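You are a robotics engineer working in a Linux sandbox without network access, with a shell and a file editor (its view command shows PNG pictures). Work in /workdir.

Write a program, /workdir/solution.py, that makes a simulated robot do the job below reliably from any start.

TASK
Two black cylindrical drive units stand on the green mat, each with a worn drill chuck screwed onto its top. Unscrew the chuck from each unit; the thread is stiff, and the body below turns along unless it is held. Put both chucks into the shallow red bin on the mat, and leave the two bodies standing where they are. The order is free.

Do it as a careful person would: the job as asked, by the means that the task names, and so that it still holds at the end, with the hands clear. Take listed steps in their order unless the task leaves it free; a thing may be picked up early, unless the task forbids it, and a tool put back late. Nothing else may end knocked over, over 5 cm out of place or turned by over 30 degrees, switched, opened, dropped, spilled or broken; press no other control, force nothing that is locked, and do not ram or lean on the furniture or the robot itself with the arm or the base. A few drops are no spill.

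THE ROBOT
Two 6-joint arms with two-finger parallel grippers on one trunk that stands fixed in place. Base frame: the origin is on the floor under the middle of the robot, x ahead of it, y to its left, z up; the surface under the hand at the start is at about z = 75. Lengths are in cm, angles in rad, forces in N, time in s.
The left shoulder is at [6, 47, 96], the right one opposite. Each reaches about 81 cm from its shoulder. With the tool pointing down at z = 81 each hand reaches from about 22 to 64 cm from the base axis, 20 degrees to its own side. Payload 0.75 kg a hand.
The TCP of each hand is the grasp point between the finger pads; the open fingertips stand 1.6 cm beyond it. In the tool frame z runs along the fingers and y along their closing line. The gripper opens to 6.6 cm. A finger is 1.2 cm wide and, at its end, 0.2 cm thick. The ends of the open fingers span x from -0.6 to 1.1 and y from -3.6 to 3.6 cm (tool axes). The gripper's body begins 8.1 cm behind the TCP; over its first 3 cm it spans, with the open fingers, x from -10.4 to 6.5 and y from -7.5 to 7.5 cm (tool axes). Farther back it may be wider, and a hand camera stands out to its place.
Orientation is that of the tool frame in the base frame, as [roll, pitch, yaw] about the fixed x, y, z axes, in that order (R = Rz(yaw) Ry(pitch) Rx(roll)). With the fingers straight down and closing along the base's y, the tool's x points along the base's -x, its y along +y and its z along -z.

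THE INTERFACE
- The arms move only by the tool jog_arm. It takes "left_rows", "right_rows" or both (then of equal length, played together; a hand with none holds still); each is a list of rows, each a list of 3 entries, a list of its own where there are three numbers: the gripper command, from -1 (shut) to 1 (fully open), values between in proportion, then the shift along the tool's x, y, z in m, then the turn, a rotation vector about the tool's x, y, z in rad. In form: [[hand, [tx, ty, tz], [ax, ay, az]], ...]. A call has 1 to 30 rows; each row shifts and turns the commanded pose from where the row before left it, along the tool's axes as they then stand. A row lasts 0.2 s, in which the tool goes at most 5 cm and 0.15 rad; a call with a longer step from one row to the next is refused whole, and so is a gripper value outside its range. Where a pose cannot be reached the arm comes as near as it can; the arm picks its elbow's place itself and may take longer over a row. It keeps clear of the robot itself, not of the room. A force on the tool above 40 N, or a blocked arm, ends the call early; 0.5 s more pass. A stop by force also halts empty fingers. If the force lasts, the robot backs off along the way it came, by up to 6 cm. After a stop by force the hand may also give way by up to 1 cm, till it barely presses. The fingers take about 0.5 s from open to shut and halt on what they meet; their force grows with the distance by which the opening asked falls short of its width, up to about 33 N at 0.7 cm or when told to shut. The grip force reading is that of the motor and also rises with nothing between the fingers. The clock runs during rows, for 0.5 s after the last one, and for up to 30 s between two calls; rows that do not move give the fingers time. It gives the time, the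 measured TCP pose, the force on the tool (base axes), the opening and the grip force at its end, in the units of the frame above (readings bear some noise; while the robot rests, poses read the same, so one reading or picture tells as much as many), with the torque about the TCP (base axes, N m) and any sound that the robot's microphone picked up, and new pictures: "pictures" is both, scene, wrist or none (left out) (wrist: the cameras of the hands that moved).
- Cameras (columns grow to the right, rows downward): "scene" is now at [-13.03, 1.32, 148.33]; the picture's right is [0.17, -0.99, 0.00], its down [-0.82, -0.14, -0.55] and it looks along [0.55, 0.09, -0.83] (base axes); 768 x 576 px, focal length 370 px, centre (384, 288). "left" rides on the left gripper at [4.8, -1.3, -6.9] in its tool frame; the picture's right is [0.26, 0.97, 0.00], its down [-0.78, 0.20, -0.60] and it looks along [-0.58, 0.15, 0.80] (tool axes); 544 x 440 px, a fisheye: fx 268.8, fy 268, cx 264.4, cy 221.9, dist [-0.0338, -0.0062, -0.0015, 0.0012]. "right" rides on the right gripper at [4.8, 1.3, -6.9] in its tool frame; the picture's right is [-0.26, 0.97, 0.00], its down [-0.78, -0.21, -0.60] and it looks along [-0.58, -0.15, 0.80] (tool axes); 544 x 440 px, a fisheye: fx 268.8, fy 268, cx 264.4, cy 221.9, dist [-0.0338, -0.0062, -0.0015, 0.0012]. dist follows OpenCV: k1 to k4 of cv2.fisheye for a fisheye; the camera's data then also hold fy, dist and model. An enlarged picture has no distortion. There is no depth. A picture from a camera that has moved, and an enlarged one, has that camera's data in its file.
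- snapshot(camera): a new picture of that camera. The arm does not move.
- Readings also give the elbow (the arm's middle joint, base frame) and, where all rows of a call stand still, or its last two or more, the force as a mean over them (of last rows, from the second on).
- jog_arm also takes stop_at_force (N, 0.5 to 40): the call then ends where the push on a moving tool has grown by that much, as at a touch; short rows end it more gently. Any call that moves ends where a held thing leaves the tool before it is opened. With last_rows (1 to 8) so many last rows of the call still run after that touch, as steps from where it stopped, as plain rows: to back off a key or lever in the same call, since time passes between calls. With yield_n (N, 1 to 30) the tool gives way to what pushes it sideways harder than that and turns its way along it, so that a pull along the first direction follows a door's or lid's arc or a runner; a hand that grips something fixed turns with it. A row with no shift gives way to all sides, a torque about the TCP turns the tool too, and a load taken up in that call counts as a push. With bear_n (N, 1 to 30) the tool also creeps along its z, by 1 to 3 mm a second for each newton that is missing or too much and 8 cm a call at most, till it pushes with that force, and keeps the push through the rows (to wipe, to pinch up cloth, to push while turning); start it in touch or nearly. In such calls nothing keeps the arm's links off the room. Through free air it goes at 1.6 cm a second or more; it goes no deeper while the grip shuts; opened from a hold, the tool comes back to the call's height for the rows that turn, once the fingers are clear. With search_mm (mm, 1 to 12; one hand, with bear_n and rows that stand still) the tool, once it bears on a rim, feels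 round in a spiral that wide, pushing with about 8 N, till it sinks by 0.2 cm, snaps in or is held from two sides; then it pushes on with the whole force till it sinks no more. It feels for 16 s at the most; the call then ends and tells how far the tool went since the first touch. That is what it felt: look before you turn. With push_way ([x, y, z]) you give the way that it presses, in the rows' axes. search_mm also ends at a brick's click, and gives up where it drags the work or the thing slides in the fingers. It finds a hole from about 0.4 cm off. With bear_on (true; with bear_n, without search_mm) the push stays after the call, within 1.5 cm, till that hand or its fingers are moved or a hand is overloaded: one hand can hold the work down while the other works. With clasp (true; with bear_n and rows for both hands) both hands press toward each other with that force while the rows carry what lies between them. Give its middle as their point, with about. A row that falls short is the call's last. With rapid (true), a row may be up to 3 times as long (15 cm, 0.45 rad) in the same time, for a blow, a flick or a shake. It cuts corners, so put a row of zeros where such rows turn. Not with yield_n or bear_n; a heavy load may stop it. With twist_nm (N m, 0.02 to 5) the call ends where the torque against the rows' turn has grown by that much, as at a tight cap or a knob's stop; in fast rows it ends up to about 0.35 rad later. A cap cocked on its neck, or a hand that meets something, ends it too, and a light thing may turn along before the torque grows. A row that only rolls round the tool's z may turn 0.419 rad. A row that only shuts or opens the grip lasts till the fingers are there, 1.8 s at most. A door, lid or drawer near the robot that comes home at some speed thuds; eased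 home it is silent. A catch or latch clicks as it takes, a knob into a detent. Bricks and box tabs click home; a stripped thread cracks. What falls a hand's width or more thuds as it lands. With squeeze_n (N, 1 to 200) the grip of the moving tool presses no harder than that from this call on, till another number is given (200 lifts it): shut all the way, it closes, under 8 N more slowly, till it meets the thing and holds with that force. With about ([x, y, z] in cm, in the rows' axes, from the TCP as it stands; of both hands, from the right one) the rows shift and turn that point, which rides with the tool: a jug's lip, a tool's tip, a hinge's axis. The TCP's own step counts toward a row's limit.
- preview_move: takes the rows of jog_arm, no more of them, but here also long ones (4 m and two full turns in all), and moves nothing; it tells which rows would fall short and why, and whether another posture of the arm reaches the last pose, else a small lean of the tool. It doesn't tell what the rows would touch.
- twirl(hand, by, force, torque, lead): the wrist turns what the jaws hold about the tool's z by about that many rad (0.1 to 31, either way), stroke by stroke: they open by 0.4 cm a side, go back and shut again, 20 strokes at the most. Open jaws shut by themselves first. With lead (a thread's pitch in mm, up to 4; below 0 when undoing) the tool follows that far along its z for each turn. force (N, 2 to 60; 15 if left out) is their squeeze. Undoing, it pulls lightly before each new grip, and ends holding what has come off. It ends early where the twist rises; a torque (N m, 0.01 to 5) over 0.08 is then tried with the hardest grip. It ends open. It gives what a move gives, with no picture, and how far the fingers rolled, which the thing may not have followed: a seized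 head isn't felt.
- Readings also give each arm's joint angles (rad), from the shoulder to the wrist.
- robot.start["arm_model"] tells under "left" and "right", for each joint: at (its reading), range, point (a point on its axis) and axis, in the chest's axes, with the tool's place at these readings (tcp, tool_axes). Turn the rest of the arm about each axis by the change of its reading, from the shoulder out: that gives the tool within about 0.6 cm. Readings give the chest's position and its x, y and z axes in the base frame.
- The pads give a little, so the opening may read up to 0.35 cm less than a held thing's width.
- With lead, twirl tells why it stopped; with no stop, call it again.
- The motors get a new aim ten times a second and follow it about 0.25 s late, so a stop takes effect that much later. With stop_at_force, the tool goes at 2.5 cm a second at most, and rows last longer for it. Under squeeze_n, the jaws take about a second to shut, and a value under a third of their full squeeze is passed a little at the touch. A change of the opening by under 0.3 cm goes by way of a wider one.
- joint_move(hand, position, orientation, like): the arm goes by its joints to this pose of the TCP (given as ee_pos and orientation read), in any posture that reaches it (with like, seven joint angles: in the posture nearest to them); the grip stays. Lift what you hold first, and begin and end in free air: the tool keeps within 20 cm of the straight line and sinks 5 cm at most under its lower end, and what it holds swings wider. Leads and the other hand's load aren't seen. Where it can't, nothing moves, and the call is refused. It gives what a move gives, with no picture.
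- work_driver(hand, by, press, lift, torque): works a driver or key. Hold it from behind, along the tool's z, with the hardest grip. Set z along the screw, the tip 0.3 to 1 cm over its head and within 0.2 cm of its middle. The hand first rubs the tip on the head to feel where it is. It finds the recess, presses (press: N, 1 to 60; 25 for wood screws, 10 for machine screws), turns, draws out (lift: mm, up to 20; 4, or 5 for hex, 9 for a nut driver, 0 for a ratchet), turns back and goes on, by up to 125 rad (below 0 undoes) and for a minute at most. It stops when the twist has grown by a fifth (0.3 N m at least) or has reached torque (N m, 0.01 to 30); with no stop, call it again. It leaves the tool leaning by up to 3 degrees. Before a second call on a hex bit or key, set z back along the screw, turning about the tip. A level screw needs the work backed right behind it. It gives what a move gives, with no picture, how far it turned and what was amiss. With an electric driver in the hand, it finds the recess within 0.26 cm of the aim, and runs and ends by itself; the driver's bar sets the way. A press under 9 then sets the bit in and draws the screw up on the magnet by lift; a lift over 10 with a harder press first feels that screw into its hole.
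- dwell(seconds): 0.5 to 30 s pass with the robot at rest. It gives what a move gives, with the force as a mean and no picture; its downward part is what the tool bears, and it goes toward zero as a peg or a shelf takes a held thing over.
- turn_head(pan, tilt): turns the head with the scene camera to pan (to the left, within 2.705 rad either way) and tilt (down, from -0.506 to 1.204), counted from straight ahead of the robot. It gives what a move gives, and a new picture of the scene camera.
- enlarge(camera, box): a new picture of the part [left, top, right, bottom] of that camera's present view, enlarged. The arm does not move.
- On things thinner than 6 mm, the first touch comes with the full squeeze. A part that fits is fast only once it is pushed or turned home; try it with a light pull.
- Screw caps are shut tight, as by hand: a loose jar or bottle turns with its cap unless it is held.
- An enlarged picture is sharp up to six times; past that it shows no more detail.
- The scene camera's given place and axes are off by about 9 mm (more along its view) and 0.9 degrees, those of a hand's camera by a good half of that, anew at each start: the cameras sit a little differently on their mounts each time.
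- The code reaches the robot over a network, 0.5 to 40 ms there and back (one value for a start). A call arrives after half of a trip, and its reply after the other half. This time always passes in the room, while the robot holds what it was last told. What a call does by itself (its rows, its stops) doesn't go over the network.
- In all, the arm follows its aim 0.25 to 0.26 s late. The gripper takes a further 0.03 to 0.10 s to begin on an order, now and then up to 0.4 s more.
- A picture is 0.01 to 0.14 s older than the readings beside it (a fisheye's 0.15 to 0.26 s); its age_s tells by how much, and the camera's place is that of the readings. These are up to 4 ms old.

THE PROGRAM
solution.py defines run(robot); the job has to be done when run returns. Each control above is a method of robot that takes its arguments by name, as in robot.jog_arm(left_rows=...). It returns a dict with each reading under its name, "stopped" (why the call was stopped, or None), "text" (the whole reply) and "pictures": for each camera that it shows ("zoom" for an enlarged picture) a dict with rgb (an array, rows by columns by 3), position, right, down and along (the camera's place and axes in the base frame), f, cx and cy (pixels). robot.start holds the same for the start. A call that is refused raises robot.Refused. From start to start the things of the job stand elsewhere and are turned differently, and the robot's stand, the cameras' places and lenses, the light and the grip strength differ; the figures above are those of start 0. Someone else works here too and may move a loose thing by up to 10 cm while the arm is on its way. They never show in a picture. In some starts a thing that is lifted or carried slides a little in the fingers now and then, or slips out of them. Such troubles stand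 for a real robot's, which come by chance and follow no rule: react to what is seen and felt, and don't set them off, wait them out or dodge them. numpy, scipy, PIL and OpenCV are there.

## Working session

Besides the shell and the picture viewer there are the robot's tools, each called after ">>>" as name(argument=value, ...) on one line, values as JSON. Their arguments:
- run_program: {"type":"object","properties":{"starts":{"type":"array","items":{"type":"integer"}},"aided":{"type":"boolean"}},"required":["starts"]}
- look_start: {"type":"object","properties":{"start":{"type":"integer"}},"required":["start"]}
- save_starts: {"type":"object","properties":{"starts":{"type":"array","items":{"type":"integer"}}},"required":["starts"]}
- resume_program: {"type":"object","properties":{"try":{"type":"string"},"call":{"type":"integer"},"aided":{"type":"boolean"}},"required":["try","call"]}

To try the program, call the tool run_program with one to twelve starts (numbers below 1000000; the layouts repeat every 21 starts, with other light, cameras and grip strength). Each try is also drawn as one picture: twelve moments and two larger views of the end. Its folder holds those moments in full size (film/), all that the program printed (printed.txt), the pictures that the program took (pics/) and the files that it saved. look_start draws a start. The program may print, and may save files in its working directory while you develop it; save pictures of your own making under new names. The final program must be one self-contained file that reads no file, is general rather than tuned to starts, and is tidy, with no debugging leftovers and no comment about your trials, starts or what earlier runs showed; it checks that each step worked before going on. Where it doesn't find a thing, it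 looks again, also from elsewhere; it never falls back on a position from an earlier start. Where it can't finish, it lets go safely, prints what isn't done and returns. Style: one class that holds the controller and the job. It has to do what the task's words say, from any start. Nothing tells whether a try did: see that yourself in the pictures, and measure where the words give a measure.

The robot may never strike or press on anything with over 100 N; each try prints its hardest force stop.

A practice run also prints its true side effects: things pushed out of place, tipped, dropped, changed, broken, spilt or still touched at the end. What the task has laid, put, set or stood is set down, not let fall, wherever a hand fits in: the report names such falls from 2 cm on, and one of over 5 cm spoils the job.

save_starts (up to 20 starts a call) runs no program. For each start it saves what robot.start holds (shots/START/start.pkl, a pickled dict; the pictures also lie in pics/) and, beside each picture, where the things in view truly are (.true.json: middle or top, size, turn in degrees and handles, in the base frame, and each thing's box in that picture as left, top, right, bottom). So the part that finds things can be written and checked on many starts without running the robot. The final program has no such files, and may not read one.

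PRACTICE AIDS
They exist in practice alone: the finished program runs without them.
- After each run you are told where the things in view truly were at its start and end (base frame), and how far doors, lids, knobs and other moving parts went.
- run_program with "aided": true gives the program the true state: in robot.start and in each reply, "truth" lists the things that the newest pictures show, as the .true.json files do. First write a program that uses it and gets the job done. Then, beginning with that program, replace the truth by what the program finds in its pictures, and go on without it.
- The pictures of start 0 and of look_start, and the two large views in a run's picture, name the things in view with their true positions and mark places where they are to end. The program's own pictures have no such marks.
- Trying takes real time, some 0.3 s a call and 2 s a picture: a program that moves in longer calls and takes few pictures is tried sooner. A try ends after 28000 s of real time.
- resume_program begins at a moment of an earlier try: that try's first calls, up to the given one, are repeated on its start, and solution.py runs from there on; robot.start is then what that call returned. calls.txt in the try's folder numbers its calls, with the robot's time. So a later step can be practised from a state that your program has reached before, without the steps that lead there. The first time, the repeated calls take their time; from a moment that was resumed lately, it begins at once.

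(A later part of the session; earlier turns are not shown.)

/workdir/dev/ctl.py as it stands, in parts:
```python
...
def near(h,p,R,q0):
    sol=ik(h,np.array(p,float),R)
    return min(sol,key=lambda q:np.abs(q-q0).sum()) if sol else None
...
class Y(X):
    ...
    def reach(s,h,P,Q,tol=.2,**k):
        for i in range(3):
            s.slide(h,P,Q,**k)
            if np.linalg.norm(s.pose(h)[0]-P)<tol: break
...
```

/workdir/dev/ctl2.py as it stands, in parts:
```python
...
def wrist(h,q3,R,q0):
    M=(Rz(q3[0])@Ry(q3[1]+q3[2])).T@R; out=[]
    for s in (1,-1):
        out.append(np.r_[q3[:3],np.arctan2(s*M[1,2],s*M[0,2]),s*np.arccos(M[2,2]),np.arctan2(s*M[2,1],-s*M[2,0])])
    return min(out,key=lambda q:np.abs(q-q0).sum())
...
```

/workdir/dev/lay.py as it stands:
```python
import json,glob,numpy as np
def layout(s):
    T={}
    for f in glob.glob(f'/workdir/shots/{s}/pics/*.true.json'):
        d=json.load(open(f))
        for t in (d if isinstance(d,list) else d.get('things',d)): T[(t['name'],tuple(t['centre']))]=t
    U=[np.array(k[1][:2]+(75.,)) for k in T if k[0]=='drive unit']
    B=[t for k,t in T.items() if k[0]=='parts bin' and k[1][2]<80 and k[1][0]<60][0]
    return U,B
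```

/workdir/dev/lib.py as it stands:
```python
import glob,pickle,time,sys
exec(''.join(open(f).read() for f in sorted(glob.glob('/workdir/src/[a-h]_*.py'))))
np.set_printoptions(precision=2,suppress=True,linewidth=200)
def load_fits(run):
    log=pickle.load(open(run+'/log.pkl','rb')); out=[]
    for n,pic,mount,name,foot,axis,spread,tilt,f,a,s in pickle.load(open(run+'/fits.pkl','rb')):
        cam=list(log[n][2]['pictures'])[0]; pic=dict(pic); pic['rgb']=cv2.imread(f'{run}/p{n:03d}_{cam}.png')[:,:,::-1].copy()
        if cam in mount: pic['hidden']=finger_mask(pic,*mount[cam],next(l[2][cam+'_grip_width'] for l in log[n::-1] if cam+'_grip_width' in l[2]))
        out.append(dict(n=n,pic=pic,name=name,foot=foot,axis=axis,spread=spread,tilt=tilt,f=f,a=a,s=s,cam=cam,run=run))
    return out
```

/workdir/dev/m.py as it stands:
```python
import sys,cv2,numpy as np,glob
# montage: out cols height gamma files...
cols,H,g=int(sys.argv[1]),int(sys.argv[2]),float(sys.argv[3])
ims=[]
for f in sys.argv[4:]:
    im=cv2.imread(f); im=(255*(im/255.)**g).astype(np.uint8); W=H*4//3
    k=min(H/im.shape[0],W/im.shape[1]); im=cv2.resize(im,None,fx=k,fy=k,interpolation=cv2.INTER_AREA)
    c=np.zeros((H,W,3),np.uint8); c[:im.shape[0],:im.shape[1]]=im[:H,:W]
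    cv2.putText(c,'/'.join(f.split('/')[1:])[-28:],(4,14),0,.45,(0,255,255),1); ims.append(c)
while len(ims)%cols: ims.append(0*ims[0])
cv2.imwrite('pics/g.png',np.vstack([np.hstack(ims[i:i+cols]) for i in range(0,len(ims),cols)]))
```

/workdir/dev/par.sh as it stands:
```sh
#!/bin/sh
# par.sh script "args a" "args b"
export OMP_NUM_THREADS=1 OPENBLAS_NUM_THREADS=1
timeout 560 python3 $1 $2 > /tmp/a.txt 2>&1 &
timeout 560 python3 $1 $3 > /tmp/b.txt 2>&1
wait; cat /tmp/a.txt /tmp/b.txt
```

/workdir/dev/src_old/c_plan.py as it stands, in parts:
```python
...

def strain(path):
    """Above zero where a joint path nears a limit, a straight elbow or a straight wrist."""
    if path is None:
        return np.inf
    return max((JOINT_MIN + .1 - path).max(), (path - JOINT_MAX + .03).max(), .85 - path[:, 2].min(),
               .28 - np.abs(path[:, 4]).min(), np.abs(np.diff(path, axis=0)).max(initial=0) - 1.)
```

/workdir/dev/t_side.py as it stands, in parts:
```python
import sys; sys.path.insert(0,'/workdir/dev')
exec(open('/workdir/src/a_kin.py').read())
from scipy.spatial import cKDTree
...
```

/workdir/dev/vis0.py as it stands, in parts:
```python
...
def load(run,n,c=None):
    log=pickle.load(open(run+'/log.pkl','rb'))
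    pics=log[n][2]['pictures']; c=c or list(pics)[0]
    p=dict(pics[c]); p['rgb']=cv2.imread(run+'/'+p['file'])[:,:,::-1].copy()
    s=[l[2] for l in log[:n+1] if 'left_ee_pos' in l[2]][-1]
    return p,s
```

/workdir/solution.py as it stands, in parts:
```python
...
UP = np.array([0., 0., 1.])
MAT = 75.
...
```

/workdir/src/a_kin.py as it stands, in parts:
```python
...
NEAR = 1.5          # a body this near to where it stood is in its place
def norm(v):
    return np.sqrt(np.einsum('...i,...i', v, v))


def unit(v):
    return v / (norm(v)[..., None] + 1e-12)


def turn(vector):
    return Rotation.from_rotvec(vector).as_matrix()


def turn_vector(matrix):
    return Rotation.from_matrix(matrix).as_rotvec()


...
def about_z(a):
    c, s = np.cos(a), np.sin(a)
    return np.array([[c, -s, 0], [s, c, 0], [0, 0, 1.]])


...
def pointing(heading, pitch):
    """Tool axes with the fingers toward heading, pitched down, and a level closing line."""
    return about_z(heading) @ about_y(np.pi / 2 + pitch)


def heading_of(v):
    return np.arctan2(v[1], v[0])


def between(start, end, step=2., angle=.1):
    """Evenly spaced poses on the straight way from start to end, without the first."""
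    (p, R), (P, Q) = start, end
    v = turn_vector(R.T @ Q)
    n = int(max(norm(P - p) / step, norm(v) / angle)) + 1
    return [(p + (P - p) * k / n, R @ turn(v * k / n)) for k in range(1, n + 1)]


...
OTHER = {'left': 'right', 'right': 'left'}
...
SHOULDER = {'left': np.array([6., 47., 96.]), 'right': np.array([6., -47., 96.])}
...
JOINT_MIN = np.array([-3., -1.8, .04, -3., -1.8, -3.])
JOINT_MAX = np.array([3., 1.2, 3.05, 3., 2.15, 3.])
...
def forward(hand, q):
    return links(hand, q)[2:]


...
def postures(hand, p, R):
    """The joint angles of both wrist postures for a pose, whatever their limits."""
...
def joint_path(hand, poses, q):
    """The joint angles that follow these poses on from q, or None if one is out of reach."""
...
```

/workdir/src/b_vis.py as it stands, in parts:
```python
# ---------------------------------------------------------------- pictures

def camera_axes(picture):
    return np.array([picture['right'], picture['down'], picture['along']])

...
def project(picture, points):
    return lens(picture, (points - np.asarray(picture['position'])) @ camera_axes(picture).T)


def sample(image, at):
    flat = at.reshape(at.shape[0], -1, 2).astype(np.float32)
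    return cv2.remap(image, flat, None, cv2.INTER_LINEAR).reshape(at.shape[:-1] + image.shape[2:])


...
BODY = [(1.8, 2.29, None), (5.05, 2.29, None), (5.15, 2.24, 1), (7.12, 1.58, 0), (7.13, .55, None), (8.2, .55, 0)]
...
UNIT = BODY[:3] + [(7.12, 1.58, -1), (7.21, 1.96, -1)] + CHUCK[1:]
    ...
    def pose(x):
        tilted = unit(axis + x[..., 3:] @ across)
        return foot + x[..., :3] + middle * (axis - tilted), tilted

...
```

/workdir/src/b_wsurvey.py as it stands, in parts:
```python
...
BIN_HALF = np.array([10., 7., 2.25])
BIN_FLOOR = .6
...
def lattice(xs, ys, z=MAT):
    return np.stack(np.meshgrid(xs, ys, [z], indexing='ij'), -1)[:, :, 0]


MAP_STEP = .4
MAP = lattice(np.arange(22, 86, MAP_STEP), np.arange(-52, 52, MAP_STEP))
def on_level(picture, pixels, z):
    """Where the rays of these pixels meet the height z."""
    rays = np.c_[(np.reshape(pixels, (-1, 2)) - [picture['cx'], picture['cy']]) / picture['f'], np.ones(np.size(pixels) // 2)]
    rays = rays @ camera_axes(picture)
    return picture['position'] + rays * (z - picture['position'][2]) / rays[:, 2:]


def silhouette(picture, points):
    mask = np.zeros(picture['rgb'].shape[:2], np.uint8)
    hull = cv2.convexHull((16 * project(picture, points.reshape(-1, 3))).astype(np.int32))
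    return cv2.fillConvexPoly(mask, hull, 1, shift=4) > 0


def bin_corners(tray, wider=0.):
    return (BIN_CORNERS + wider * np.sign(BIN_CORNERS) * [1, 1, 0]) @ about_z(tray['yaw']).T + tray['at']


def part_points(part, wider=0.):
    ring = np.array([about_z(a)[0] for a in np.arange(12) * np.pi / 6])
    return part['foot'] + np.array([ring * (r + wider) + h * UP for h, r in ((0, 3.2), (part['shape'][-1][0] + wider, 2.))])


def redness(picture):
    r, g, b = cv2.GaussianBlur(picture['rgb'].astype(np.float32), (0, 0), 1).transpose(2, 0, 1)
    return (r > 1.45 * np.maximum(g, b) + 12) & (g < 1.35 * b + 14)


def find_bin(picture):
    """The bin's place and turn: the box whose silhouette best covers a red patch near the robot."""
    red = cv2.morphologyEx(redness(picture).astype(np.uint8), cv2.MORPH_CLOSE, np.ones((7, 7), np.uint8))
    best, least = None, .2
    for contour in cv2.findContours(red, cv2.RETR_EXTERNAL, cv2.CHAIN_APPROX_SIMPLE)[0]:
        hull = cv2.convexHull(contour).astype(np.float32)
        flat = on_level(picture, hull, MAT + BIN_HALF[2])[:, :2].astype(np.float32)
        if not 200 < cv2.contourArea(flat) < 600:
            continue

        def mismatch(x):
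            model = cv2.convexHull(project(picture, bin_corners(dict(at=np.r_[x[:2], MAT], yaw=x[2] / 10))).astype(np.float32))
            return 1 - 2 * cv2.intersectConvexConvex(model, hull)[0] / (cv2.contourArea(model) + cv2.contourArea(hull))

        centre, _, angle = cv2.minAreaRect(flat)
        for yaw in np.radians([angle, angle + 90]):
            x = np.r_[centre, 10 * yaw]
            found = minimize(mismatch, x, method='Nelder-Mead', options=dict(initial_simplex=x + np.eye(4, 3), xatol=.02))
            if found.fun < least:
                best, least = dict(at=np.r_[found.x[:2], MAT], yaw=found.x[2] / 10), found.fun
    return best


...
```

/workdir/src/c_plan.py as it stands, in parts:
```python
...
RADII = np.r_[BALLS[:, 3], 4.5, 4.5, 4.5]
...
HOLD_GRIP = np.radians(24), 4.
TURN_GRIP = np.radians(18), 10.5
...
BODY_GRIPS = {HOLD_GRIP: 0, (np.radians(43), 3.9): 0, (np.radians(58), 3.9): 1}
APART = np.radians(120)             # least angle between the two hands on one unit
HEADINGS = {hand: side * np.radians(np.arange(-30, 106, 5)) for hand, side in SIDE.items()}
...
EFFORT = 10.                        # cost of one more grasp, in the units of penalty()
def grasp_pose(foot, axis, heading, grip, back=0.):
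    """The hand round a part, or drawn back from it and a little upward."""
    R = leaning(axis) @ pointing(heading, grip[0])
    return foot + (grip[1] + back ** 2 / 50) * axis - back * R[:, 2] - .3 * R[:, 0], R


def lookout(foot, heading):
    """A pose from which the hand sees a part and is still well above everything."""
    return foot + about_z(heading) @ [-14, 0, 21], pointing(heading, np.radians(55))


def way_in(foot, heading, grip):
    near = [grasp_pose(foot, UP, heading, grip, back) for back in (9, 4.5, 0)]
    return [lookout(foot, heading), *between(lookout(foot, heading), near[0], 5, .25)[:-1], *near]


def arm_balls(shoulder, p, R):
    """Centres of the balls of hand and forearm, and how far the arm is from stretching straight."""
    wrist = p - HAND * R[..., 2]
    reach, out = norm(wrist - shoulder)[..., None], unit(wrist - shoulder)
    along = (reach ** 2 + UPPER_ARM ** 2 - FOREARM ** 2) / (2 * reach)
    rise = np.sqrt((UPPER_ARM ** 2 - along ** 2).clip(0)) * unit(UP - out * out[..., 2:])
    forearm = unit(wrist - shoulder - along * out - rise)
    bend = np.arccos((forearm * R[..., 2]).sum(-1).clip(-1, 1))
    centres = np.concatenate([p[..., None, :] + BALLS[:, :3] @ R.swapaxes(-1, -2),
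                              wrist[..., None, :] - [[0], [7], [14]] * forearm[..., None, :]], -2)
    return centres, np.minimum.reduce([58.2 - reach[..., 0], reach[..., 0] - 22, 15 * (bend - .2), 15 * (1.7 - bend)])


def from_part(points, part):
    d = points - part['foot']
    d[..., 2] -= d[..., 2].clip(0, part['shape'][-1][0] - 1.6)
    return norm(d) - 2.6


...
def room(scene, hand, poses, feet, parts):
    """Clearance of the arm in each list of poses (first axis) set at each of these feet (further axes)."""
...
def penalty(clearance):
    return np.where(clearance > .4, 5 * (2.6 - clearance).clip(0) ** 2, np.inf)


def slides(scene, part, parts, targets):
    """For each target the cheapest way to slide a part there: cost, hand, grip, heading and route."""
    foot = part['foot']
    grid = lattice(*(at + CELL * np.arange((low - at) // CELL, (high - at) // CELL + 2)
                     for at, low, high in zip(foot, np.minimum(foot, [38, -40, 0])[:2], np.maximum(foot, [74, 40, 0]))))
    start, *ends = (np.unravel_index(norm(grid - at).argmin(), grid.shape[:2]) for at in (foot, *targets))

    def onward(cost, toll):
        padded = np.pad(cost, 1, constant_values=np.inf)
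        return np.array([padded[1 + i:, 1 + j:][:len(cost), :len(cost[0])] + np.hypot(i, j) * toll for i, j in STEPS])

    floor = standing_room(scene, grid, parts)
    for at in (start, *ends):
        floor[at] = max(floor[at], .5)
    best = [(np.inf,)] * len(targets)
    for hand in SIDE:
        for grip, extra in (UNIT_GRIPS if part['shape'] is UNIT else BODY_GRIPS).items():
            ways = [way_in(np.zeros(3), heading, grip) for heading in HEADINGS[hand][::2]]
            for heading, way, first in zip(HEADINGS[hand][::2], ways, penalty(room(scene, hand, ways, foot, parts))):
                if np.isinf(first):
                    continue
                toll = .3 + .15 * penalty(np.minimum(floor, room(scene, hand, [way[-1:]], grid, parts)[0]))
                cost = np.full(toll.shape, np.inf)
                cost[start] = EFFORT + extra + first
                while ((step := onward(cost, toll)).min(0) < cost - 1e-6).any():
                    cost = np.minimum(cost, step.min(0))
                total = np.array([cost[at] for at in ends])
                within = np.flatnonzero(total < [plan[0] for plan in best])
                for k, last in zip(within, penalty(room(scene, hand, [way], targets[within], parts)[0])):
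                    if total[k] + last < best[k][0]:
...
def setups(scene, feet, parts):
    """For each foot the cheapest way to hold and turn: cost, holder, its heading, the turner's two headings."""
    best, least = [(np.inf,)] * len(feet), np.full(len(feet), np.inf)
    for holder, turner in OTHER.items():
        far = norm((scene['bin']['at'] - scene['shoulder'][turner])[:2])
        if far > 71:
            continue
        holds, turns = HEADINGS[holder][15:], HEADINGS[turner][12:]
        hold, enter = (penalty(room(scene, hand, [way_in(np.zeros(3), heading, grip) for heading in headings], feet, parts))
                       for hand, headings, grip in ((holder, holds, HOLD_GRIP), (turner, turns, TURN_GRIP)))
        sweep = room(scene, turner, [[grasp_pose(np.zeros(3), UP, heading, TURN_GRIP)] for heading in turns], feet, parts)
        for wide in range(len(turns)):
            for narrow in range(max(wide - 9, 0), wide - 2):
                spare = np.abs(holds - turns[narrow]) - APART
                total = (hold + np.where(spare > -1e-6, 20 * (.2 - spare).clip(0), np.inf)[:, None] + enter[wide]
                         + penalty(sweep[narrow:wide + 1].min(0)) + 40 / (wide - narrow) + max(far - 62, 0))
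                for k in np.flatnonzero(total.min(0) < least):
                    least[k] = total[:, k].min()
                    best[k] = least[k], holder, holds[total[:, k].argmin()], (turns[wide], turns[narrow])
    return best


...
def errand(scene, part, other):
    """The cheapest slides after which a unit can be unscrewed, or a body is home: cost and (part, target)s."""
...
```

View /workdir/pics/g.png

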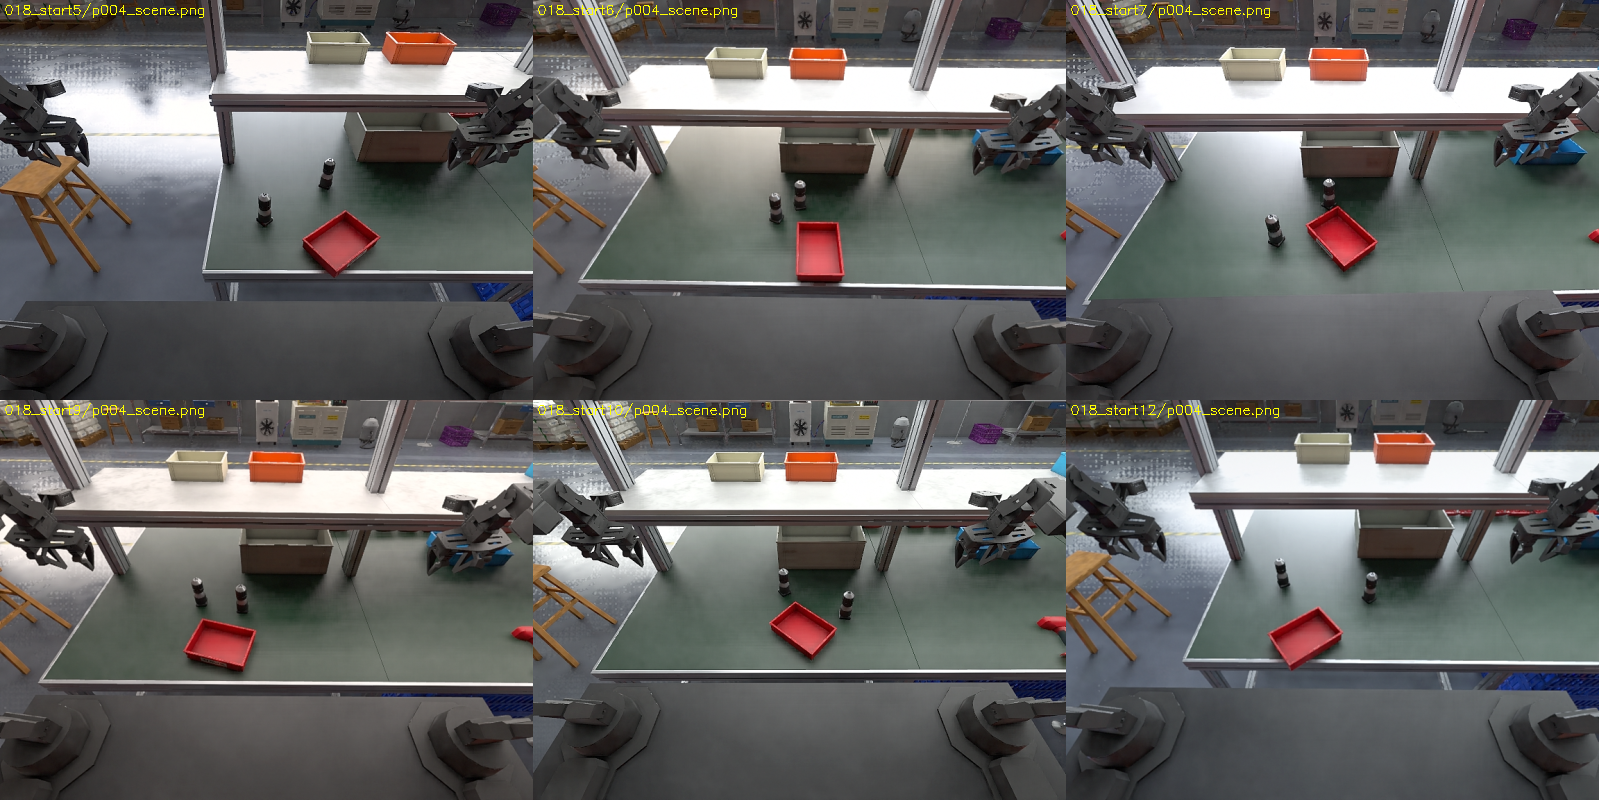

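```bash
cd /workdir; cp -r src dev/src_old2; python3 - <<'EOF'
import re
s=open('src/b_wsurvey.py').read()
i=s.index('def find_bin')
s=s[:i]+'''def from_above(picture):
    """A hand camera's picture as a plain camera in its place would take it, looking straight down."""
    view = dict(position=picture['position'], right=[0., -1, 0], down=[-1., 0, 0], along=-UP, f=70., cx=200., cy=200.)
    pixels = np.dstack(np.meshgrid(np.arange(400.), np.arange(400.)))
    at = project(picture, on_level(view, pixels, MAT).reshape(400, 400, 3))
    return dict(view, rgb=sample(picture['rgb'], at), hidden=sample((~picture['hidden']).astype(np.float32), at) < 1)


def fit_bin(picture, red, tray, rise):
    """The bin near this one, and some rise higher or lower, that best covers the red; and the share that it misses."""
    shown = ~picture.get('hidden', np.zeros_like(red))

    def moved(x):
        return dict(at=tray['at'] + x[:3] * [1, 1, rise], yaw=tray['yaw'] + x[3] / 10)

    def mismatch(x):
        model = silhouette(picture, bin_corners(moved(x))) & shown
        return (model ^ red & shown).sum() / ((model | red & shown).sum() + 1) + .005 * x[2] ** 2

    x = np.zeros(4)
    for size in (2, .7):
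        x = minimize(mismatch, x, method='Nelder-Mead', options=dict(initial_simplex=x + size * np.eye(5, 4), xatol=.03)).x
    return moved(x), mismatch(x)


def find_bin(picture):
    """The bin as the red patch of its size and shape, or None."""
    red = cv2.morphologyEx(redness(picture).astype(np.uint8), cv2.MORPH_CLOSE, np.ones((7, 7), np.uint8))
    found = [(None, .3)]
    for contour in cv2.findContours(red, cv2.RETR_EXTERNAL, cv2.CHAIN_APPROX_SIMPLE)[0]:
        hull = cv2.convexHull(contour)
        flat = on_level(picture, hull, MAT + BIN_HALF[2])[:, :2].astype(np.float32)
        centre, (length, width), angle = cv2.minAreaRect(flat)
        if 200 < cv2.contourArea(flat) < 600 and centre[0] < 70:
            patch = cv2.fillConvexPoly(np.zeros_like(red), hull, 1) > 0
            found.append(fit_bin(picture, patch, dict(at=np.r_[centre, MAT], yaw=np.radians(angle + 90 * (width > length))), 0))
    return min(found, key=lambda option: option[1])[0]


def bin_contents(picture, tray):
    """Points in the bin's own frame that cover what lies in it, one for each square of the map."""
    inside = silhouette(picture, bin_corners(tray, -.8)[:4])
    dark = cv2.morphologyEx((inside & ~redness(picture)).astype(np.uint8), cv2.MORPH_OPEN, np.ones((5, 5), np.uint8))
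    points = MAP + (BIN_FLOOR + 2.4) * UP
    return (points[sample(dark, project(picture, points)) > 0] - tray['at']) @ about_z(tray['yaw'])


def open_mat(picture, known, homes):
    """A function that tells how far a place is inside the mat, which ends at the table's bright rim."""
    def cells(points):
        return (points - MAP[0, 0])[..., 1::-1] / MAP_STEP

    at = project(picture, MAP)
    light = cv2.GaussianBlur(np.log(sample(picture['rgb'], at).mean(2) + 15), (0, 0), .8)
    ridge = (cv2.morphologyEx(light, cv2.MORPH_TOPHAT, np.ones((9, 9))) > .25) & (sample(known.astype(np.uint8), at) == 0)
    _, label, stats, _ = cv2.connectedComponentsWithStats(cv2.dilate(ridge.astype(np.uint8), np.ones((3, 3), np.uint8)))
    rim = ((stats[:, 2:4].max(1) * MAP_STEP > 20)[label] & (label > 0)).astype(np.uint8)
    beyond = MAP[..., 0] > max(69, homes[:, 0].max() + 6)
    for share in np.linspace(0, 1, 120):
        beyond |= sample(rim, cells(homes.mean(0) + share * (MAP - homes.mean(0)))) > 0
    distance = cv2.distanceTransform(np.pad(~beyond[1:-1, 1:-1], 1).astype(np.uint8), cv2.DIST_L2, 5) * MAP_STEP
    return lambda feet: sample(distance, cells(feet))
'''
open('src/b_wsurvey.py','w').write(s)
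EOF
cat > dev/t_surv.py <<'EOF'
exec(open('/workdir/dev/lib.py').read())
for s in sys.argv[1:]:
    run=f'/workdir/runs/018_start{s}'; log=pickle.load(open(run+'/log.pkl','rb')); r=log[4][2]; pic=dict(r['pictures']['scene']); pic['rgb']=cv2.imread(run+'/p004_scene.png')[:,:,::-1].copy()
    T=r['truth']; b=[t for t in T if t['name']=='parts bin' and t['centre'][2]<80 and t['centre'][0]<70][0]; U=np.array([t['centre'][:2]+[75] for t in T if t['name']=='drive unit'])
    t0=time.time(); tray=find_bin(pic); out=[s,'bin',tray['at'][:2]-b['centre'][:2],int((np.degrees(tray['yaw'])-b['yaw']+90)%180-90),len(bin_contents(pic,tray)),'%.1f'%(time.time()-t0)]
    known=silhouette(pic,bin_corners(tray,2))
    for u in U: known|=silhouette(pic,part_points(dict(foot=u,shape=UNIT),2))
    m=open_mat(pic,known,U)(MAP)
    print(*out,'%.1fs'%(time.time()-t0),flush=True)
    im=sample(pic['rgb'],project(pic,MAP))[:,:,::-1].copy(); im[(m>0)&(m<.6)]=(0,255,255); cv2.imwrite(f'/workdir/pics/s{int(s):02d}.png',im[::-1,::-1])
print([ (t['name'],t['centre'],t.get('size')) for t in T])
EOF
dev/par.sh dev/t_surv.py "3 4 5 6 7 8" "9 10 11 12 13 14"; python3 dev/m.py 4 270 .7 pics/s??.png
```

```text
3 bin [ 2.45 -0.35] 0 0 0.2 0.5s
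4 bin [   0.18 -131.71] 18 0 0.5 0.8s
5 bin [-0.06 -0.35] 0 0 0.2 0.5s
6 bin [-0.93 -0.48] 0 0 0.3 0.5s
7 bin [0.28 2.04] 2 0 0.2 0.5s
8 bin [-0.69  2.41] 0 0 0.3 0.6s
[('drive unit', [65.9, 19.5, 78.6], [4.6, 4.6, 7.2]), ('keyless chuck', [65.9, 19.5, 85.5], [4.2, 4.1, 6.3]), ('parts bin', [37.1, 11.7, 77.3], [20.0, 14.0, 4.5]), ('drive unit', [53.7, 12.0, 78.6], [4.6, 4.6, 7.2]), ('keyless chuck', [53.7, 12.0, 85.5], [4.2, 4.1, 6.3])]
9 bin [-1.    1.95] 0 0 0.2 0.4s
10 bin [2.4  0.32] 0 0 0.2 0.4s
11 bin [1.01 0.09] 1 0 0.2 0.6s
12 bin [ 2.29 -0.75] 0 0 0.2 0.5s
13 bin [-0.43 -0.75] 0 0 0.2 0.5s
14 bin [1.2  0.56] 0 0 0.2 0.5s
[('drive unit', [59.1, 8.9, 78.6], [4.6, 4.6, 7.2]), ('keyless chuck', [59.1, 8.9, 85.5], [4.2, 4.1, 6.3]), ('parts bin', [38.1, -0.9, 77.3], [20.0, 14.0, 4.5]), ('drive unit', [61.5, -19.9, 78.6], [4.6, 4.6, 7.2]), ('keyless chuck', [61.5, -19.9, 85.5], [4.2, 4.1, 6.3])]
```

View /workdir/pics/g.png

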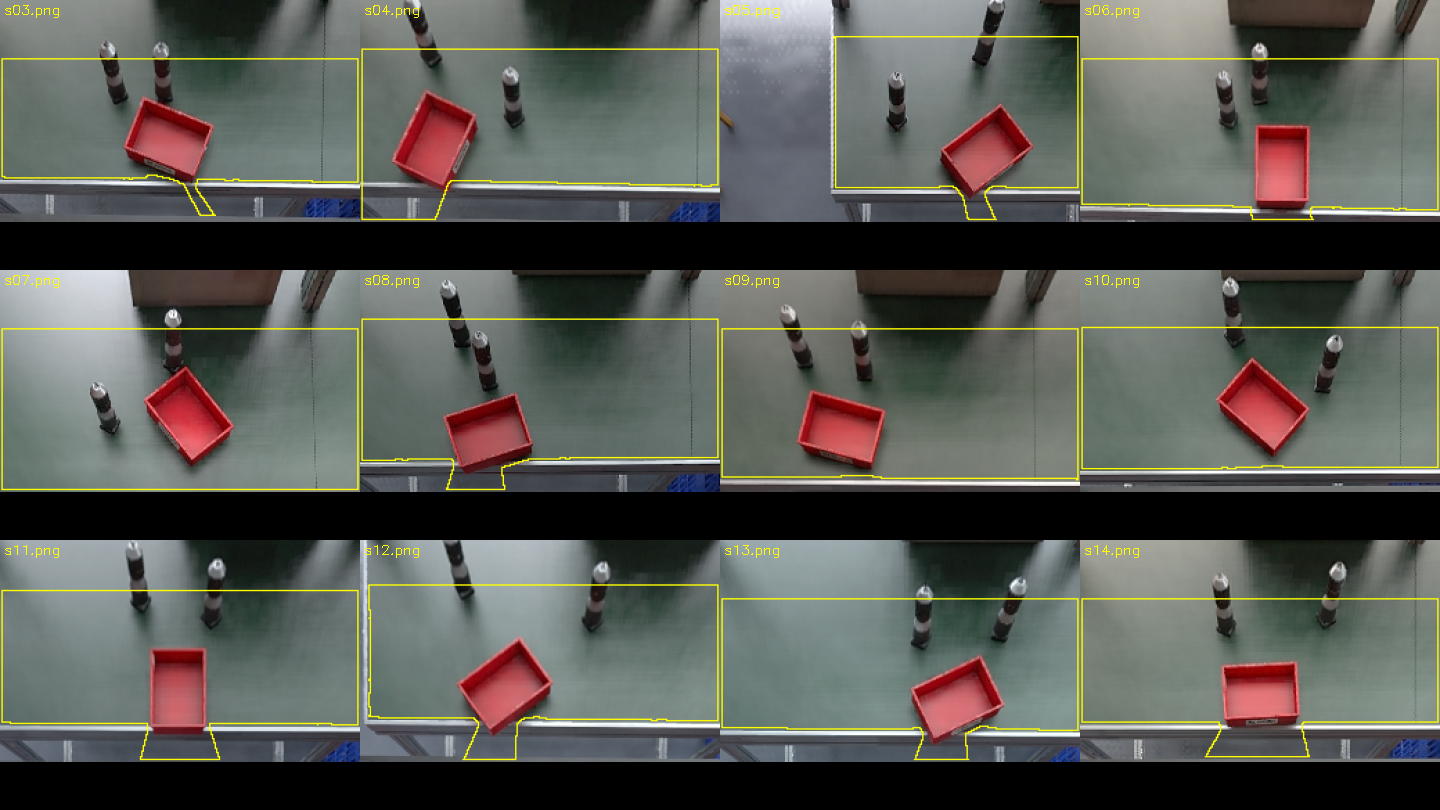

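```bash
cd /workdir; python3 - <<'EOF'
s=open('src/b_wsurvey.py').read()
s=s.replace("if 200 < cv2.contourArea(flat) < 600 and centre[0] < 70:","if 200 < cv2.contourArea(flat) < 600 and centre[0] < 70 and abs(centre[1]) < 55:")
open('src/b_wsurvey.py','w').write(s)

s=open('src/a_kin.py').read()
s=s.replace('''

# ---------------------------------------------------------------- pictures
''','') if False else s
s=s.replace('''def between(start, end, step=2., angle=.1):
    """Evenly spaced poses on the straight way from start to end, without the first."""
    (p, R), (P, Q) = start, end
    v = turn_vector(R.T @ Q)
    n = int(max(norm(P - p) / step, norm(v) / angle)) + 1
    return [(p + (P - p) * k / n, R @ turn(v * k / n)) for k in range(1, n + 1)]
''','''def through(stations, step=2., angle=.1):
    """Evenly spaced poses on the straight ways from one pose to the next, without the very first."""
    poses = []
    for (p, R), (P, Q) in zip(stations, stations[1:]):
        v = turn_vector(R.T @ Q)
        shares = np.linspace(0, 1, int(max(norm(P - p) / step, norm(v) / angle)) + 2)[1:, None]
        poses += zip(p + (P - p) * shares, R @ turn(v * shares))
    return poses


def shifted(poses, by):
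    return [(p + by, R) for p, R in poses]
''')
s=s.rstrip()+'''


def strain(path):
    """Above zero where a joint path nears a limit, a straight elbow or a straight wrist."""
    if path is None:
        return np.inf
    return max((JOINT_MIN + .1 - path).max(), (path - JOINT_MAX + .03).max(), .85 - path[:, 2].min(),
               .28 - np.abs(path[:, 4]).min(), np.abs(np.diff(path, axis=0)).max(initial=0) - 1.)
'''
open('src/a_kin.py','w').write(s)

s=open('src/c_plan.py').read()
s=s.replace("*between(lookout(foot, heading), near[0], 5, .25)[:-1]","*through([lookout(foot, heading), near[0]], 5, .25)[:-1]")
s=s.replace("APART = np.radians(120) ","APART = np.radians(110) ")
s=s.replace('''    forearm = unit(wrist - shoulder - along * out - rise)
''','''    elbow = shoulder + along * out + rise
    forearm = unit(wrist - elbow)
''')
s=s.replace('''    return centres, np.minimum.reduce([58.2 - reach[..., 0], reach[..., 0] - 22, 15 * (bend - .2), 15 * (1.7 - bend)])''',
'''    return centres, np.minimum.reduce([58.2 - reach[..., 0], reach[..., 0] - 22, elbow[..., 2] - shoulder[2] - 5,
                                       15 * (bend - .2), 15 * (1.7 - bend)])''')
s=s.replace("and how far the arm is from stretching straight.","and how far the joints are from awkward angles.")
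s=s.replace('''def slides(scene''','''def entering(scene, hand, headings, grip, feet, parts):
    """Cost of the way in from each heading, higher where such a grasp has failed."""
    cost = penalty(room(scene, hand, [way_in(np.zeros(3), heading, grip) for heading in headings], feet, parts))
    for who, heading, foot in scene['failed']:
        cost += np.multiply.outer(np.abs(headings - heading) < .1, norm(feet - foot) < 2.5) * (who == hand) * 1.5 * EFFORT
    return cost


def slides(scene''')
s=s.replace('''            ways = [way_in(np.zeros(3), heading, grip) for heading in HEADINGS[hand][::2]]
            for heading, way, first in zip(HEADINGS[hand][::2], ways, penalty(room(scene, hand, ways, foot, parts))):
                if np.isinf(first):
                    continue
''','''            for heading, first in zip(HEADINGS[hand][::2], entering(scene, hand, HEADINGS[hand][::2], grip, foot, parts)):
                if np.isinf(first):
                    continue
                way = way_in(np.zeros(3), heading, grip)
''')
s=s.replace('''        hold, enter = (penalty(room(scene, hand, [way_in(np.zeros(3), heading, grip) for heading in headings], feet, parts))
                       for hand, headings, grip in ((holder, holds, HOLD_GRIP), (turner, turns, TURN_GRIP)))
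''','''        hold = entering(scene, holder, holds, HOLD_GRIP, feet, parts)
        enter = entering(scene, turner, turns, TURN_GRIP, feet, parts)
''')
s=s.replace('''                total = (hold + np.where(spare > -1e-6, 20 * (.2 - spare).clip(0), np.inf)[:, None] + enter[wide]
                         + penalty(sweep[narrow:wide + 1].min(0)) + 40 / (wide - narrow) + max(far - 62, 0))
''','''                total = 2 * (hold + np.where(spare > -1e-6, 60 * (.35 - spare).clip(0) ** 2, np.inf)[:, None] + enter[wide]
                             + penalty(sweep[narrow:wide + 1].min(0)) + 40 / (wide - narrow) + max(far - 62, 0))
''')
s=s.replace("np.maximum(foot, [74, 40, 0])","np.maximum(foot, [76, 40, 0])")
s=s.rstrip()+'''


def next_errand(scene, parts, due):
    """Of the parts that are due, the one to see to first, and the slides to that end."""
    plans = []
    for part, other in (parts, parts[::-1]):
        if due(part):
            cost, moves = errand(scene, part, other)
            if part['shape'] is BODY and due(other):
                cost += min(errand(scene, other, dict(part, foot=part['home']))[0], 300)
            plans.append((cost, part, moves))
    return min(plans, key=lambda plan: plan[0])


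def delivery(scene, hand, q, offset, tray, parts, balls):
    """The cheapest way to take a chuck from these joint angles to a free place in the bin: cost and poses."""
    def clearance(poses):
        p, R = (np.array(column) for column in zip(*poses))
        centres = np.concatenate([arm_balls(SHOULDER[hand], p, R)[0], (p + .7 * R[..., 0])[:, None]], 1) - offset
        local = (centres - tray['at']) @ about_z(tray['yaw'])
        d = np.abs(local[..., :2]) - BIN_HALF[:2] + .3
        walls = np.hypot(norm(d.clip(0)) + d.max(-1).clip(max=0), (local[..., 2] - 2 * BIN_HALF[2]).clip(0)) - .3
        taken = norm(local[..., None, :] - scene['contents'][::4]).min(-1, initial=99) - .5
        arm = (norm(centres[..., None, :] - balls[:, :3]) - balls[:, 3]).min(-1, initial=99) - 1
        return (np.minimum.reduce([walls, taken, arm] + [from_part(centres, part) - 1 for part in parts]) - np.r_[RADII, 3.]).min()

    start, options = forward(hand, q), []
    for spot in tray['at'] + offset + np.outer([-4.5, -2, 2, 4.5], about_z(tray['yaw'])[:, 0]):
        for heading in heading_of(spot - SHOULDER[hand]) + np.radians(np.arange(-75, 76, 15)):
            for pitch in np.radians([45, 60, 75]):
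                down = spot + about_z(heading) @ [-.7, 0, BIN_FLOOR + 3.6], pointing(heading, pitch)
                hover = down[0] + 8 * UP, down[1]
                options.append((5 * max(3 - clearance([down, *through([hover, down], 3)]), 0) ** 2, hover, down))
    best = np.inf, None
    for cost, hover, down in sorted(options, key=lambda option: option[0]):
        for rise in (0, 7):
            if cost + rise < best[0]:
                over = [(np.r_[pose[0][:2], max(start[0][2], hover[0][2]) + rise], pose[1]) for pose in (start, hover)]
                poses = through([start, *over, hover, down], 3, .15)
                bad = strain(joint_path(hand, poses, q))
                if bad < .1:
                    total = (cost + rise + 100 * max(bad + .05, 0) + .1 * norm(hover[0] - start[0])
                             + 2 * norm(turn_vector(start[1].T @ hover[1])) + 10 * max(1.5 - clearance(poses), 0) ** 2)
                    best = min(best, (total, [*over, hover, down]), key=lambda plan: plan[0])
    return best
'''
open('src/c_plan.py','w').write(s)
EOF
cat > dev/t_plan.py <<'EOF'
exec(open('/workdir/dev/lib.py').read()); sys.path.insert(0,'/workdir/dev')
from lay import layout
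def simulate(U,at,yaw,ymax=60,verbose=True):
    far=max(69,max(u[0] for u in U)+6)
    scene=dict(bin=dict(at=at,yaw=yaw),shoulder=SHOULDER,failed=[],contents=np.zeros((0,3)),mat=lambda f:np.minimum.reduce([ymax-f[...,1],f[...,0]-30,far-f[...,0]]))
    parts=[dict(foot=u.copy(),home=u.copy(),shape=UNIT) for u in U]; out=[]; t0=time.time()
    for _ in range(16):
        due=(lambda p:p['shape'] is UNIT) if any(p['shape'] is UNIT for p in parts) else (lambda p:norm(p['foot']-p['home'])>NEAR)
        if not any(map(due,parts)): return True,out,time.time()-t0
        c,p,moves=next_errand(scene,parts,due)
        if np.isinf(c): out.append('STUCK'); break
        for m,tg in moves[:1]:
            o=[k for k in parts if k is not m]; pl=slides(scene,m,o,tg[None])[0]
            if np.isinf(pl[0]): out.append('LOST'); return False,out,time.time()-t0
            out.append('%d>(%.0f,%.0f)%s%d/%d c%.0f'%(m is parts[1],tg[0],tg[1],pl[1][0],np.degrees(pl[2][0]).round(),np.degrees(pl[3]).round(),pl[0])); m['foot']=tg
        if not moves:
            pl=setups(scene,p['foot'][None],[k for k in parts if k is not p])[0]
            out.append('[W%d %s%d %d:%d c%.0f'%(p is parts[1],pl[1][0],*np.degrees([pl[2],*pl[3]]).round(),pl[0])); p['shape']=BODY
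            T=OTHER[pl[1]]; poses=through(way_in(p['foot'],pl[3][0],TURN_GRIP)+[grasp_pose(p['foot'],UP,a,TURN_GRIP) for a in np.linspace(*pl[3],4)]+[grasp_pose(p['foot']+4*UP,UP,max(pl[3]),TURN_GRIP)])
            path=min((joint_path(T,poses,q) for q in postures(T,*poses[0])),key=lambda z:max(strain(z),0)+.01*np.abs(z[:,3]).max())
            balls=np.c_[arm_balls(SHOULDER[pl[1]],*grasp_pose(p['foot'],UP,pl[2],HOLD_GRIP))[0],RADII]
            t1=time.time(); c,way=delivery(scene,T,path[-1],0,scene['bin'],parts,balls); c2,way2=delivery(scene,T,path[-1],0,scene['bin'],parts,balls[:0]); way=way or way2
            out.append('s%.2f D%.0f/%.0f'%(strain(path),c,c2))
            if way:
                out.append('p%.0f r%.0f %.1fs]'%(np.degrees(np.arcsin(-way[-1][1][2,2])),way[0][0][2]-75,(time.time()-t1)/2))
                l=(way[-1][0]-at)@about_z(yaw); scene['contents']=lattice(l[0]+np.arange(-2.6,2.7,.4),l[1]+np.arange(-2.6,2.7,.4),3.).reshape(-1,3)
    return False,out,time.time()-t0
if __name__=='__main__':
  for s in (map(int,sys.argv[1:]) if sys.argv[1:] else range(21)):
    U,B=layout(s); ok,out,t=simulate(U,np.r_[B['centre'][:2],MAT],np.radians(B['yaw']),17 if s==5 else 55)
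    print(s,ok,'%.0fs'%t,*out,flush=True)
EOF
dev/par.sh dev/t_plan.py "$(seq 0 10)" "$(seq 11 20)"
```

```text
0 True 34s 1>(49,-6)r24/60 c12 [W1 r105 -75:-30 c9 s-0.11 D43/16 p60 r15 0.6s] 1>(40,-12)r24/70 c12 0>(55,-3)l25/-70 c18 [W0 r85 -80:-40 c15 s-0.00 D86/49 p75 r15 0.3s] 0>(60,5)l43/-60 c24 1>(60,-4)r24/70 c15
1 True 31s 0>(44,-10)r24/100 c12 [W0 r100 -85:-40 c9 s-0.08 D32/13 p60 r15 0.4s] 1>(54,2)r43/20 c15 [W1 l-90 85:40 c10 s-0.11 D109/109 p45 r15 0.3s] 0>(52,-17)r24/100 c12 1>(61,-6)r43/20 c14
2 True 33s 1>(50,-6)r24/20 c11 [W1 r100 -75:-30 c10 s-0.08 D47/13 p60 r15 0.5s] 1>(61,-21)r24/10 c14 0>(50,-2)l25/-90 c22 [W0 r90 -90:-45 c9 s-0.10 D90/90 p75 r15 0.3s] 0>(55,15)l58/-30 c22 1>(56,-6)r24/60 c13
3 False 14s 1>(54,-2)r25/70 c18 [W1 r90 -65:-35 c27 s-0.10 D57/14 p60 r15 0.4s] STUCK
4 True 58s [W1 r85 -95:-50 c9 s-0.26 D39/12 p75 r15 0.4s] 1>(40,3)l24/10 c12 0>(54,3)l43/-70 c16 [W0 r80 -95:-50 c9 s-0.14 D83/60 p45 r15 0.5s] 0>(66,29)l43/-70 c16 1>(49,6)l24/10 c12
5 True 24s [W0 l-95 85:40 c9 s-0.17 D39/20 p60 r15 0.5s] 1>(40,-2)r25/-10 c24 [W1 l-75 105:60 c9 s-0.37 D70/67 p45 r15 0.4s] 1>(69,-23)r43/-10 c27
6 True 20s 1>(48,8)l24/-70 c11 [W1 l-105 75:30 c10 s-0.06 D31/12 p60 r15 0.3s] [W0 r65 -75:-60 c35 s-0.13 D127/66 p75 r15 0.4s] 1>(52,10)l24/-60 c11
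7 True 17s 0>(42,12)l24/-70 c11 [W0 l-105 75:30 c10 s-0.04 D33/14 p60 r15 0.4s] 0>(41,17)l24/-70 c11 [W1 l-75 80:50 c43 s-0.11 D75/73 p60 r15 0.4s]
8 True 39s 1>(55,3)l43/-80 c15 [W1 r75 -90:-50 c11 s-0.13 D61/18 p60 r15 0.6s] 1>(49,27)l43/-80 c17 0>(55,0)l43/-60 c15 [W0 r80 -85:-45 c11 s-0.04 D111/102 p45 r15 0.3s] 0>(66,20)l43/-60 c15 1>(54,12)l43/-80 c13
9 True 68s 1>(55,0)l43/-60 c15 [W1 r80 -85:-45 c11 s-0.04 D68/25 p60 r15 1.0s] 1>(40,-6)r24/70 c13 0>(54,-2)l43/-70 c16 [W0 r90 -85:-40 c9 s-0.06 D93/82 p75 r15 0.5s] 0>(60,25)l43/-70 c16 1>(57,8)l58/-50 c17
10 True 26s 1>(54,-8)r43/90 c14 [W1 r95 -75:-60 c35 s-0.01 D42/23 p75 r15 0.6s] 1>(50,-19)r43/90 c14 0>(52,10)l25/-60 c19 [W0 l-100 75:60 c72 s0.01 D115/115 p45 r15 0.5s] 0>(63,6)l24/-60 c30
11 True 27s 1>(42,-12)r24/70 c15 [W1 r105 -75:-30 c10 s-0.09 D58/34 p60 r15 0.7s] 0>(60,2)l25/-60 c18 [W0 r65 -75:-55 c46 s-0.11 D107/73 p45 r15 0.4s] 1>(61,-9)r24/70 c14 0>(65,11)l43/-50 c22
12 True 36s 1>(50,-6)r24/60 c12 [W1 r100 -80:-35 c9 s-0.08 D41/14 p60 r15 0.4s] 1>(64,-18)r24/60 c14 0>(54,2)l25/-70 c26 [W0 r85 -90:-45 c11 s-0.10 D86/62 p45 r15 0.4s] 0>(67,22)l58/-30 c19 1>(58,-13)r24/-20 c12
13 True 43s 0>(52,-3)r43/80 c11 [W0 l-85 90:45 c9 s-0.23 D48/29 p75 r15 0.5s] 0>(40,15)l24/-70 c15 1>(52,-4)r43/80 c15 [W1 l-80 95:50 c9 s-0.21 D66/62 p60 r15 0.3s] 1>(59,-28)r43/80 c15 0>(57,-6)r24/80 c20
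14 True 27s 0>(55,2)l43/-70 c12 [W0 l-85 80:40 c12 s-0.08 D50/31 p75 r15 0.7s] 0>(59,9)l43/-70 c12 1>(55,-3)r43/80 c14 [W1 r90 -75:-35 c22 s-0.05 D99/68 p45 r15 0.8s] 1>(62,-20)r43/80 c14
15 True 31s 0>(44,9)l24/-10 c11 [W0 l-105 75:30 c9 s-0.07 D45/26 p75 r15 0.9s] [W1 r95 -75:-60 c37 s-0.03 D75/51 p45 r15 0.4s] 0>(51,11)l24/-10 c11
16 True 26s 1>(44,-10)r24/0 c14 [W1 r105 -75:-30 c9 s-0.08 D41/14 p75 r15 0.5s] 1>(64,-15)r24/-10 c14 0>(40,-9)l25/-80 c32 [W0 r105 -75:-30 c9 s-0.11 D67/48 p60 r15 0.3s] 0>(59,5)l58/-50 c57
17 True 19s [W1 r75 -80:-50 c17 s-0.06 D63/20 p60 r15 0.6s] 0>(46,6)l43/10 c17 [W0 r70 -105:-60 c9 s-0.29 D106/106 p45 r15 0.4s] 0>(61,28)l43/10 c17
18 True 26s 1>(50,-6)r24/90 c15 [W1 r100 -75:-30 c10 s-0.08 D47/12 p60 r15 0.4s] 1>(55,-24)r24/90 c14 0>(58,2)l43/-60 c14 [W0 r65 -80:-55 c20 s-0.12 D137/108 p45 r15 0.5s] 0>(60,9)l43/-60 c13
19 True 28s 1>(49,3)r43/20 c13 [W1 l-85 95:50 c9 s-0.16 D49/32 p60 r15 0.7s] 1>(60,-4)r43/20 c13 0>(52,4)l24/-10 c13 [W0 l-100 75:30 c9 s-0.06 D52/34 p75 r15 0.5s] 0>(62,10)l24/0 c13
20 True 51s [W1 r95 -80:-35 c10 s-0.18 D47/12 p60 r15 0.6s] 1>(40,-15)r24/70 c14 0>(54,3)l25/-80 c19 [W0 r80 -95:-50 c9 s-0.14 D101/85 p75 r15 0.8s] 0>(57,18)l58/-60 c18 1>(50,-1)r24/70 c14
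```

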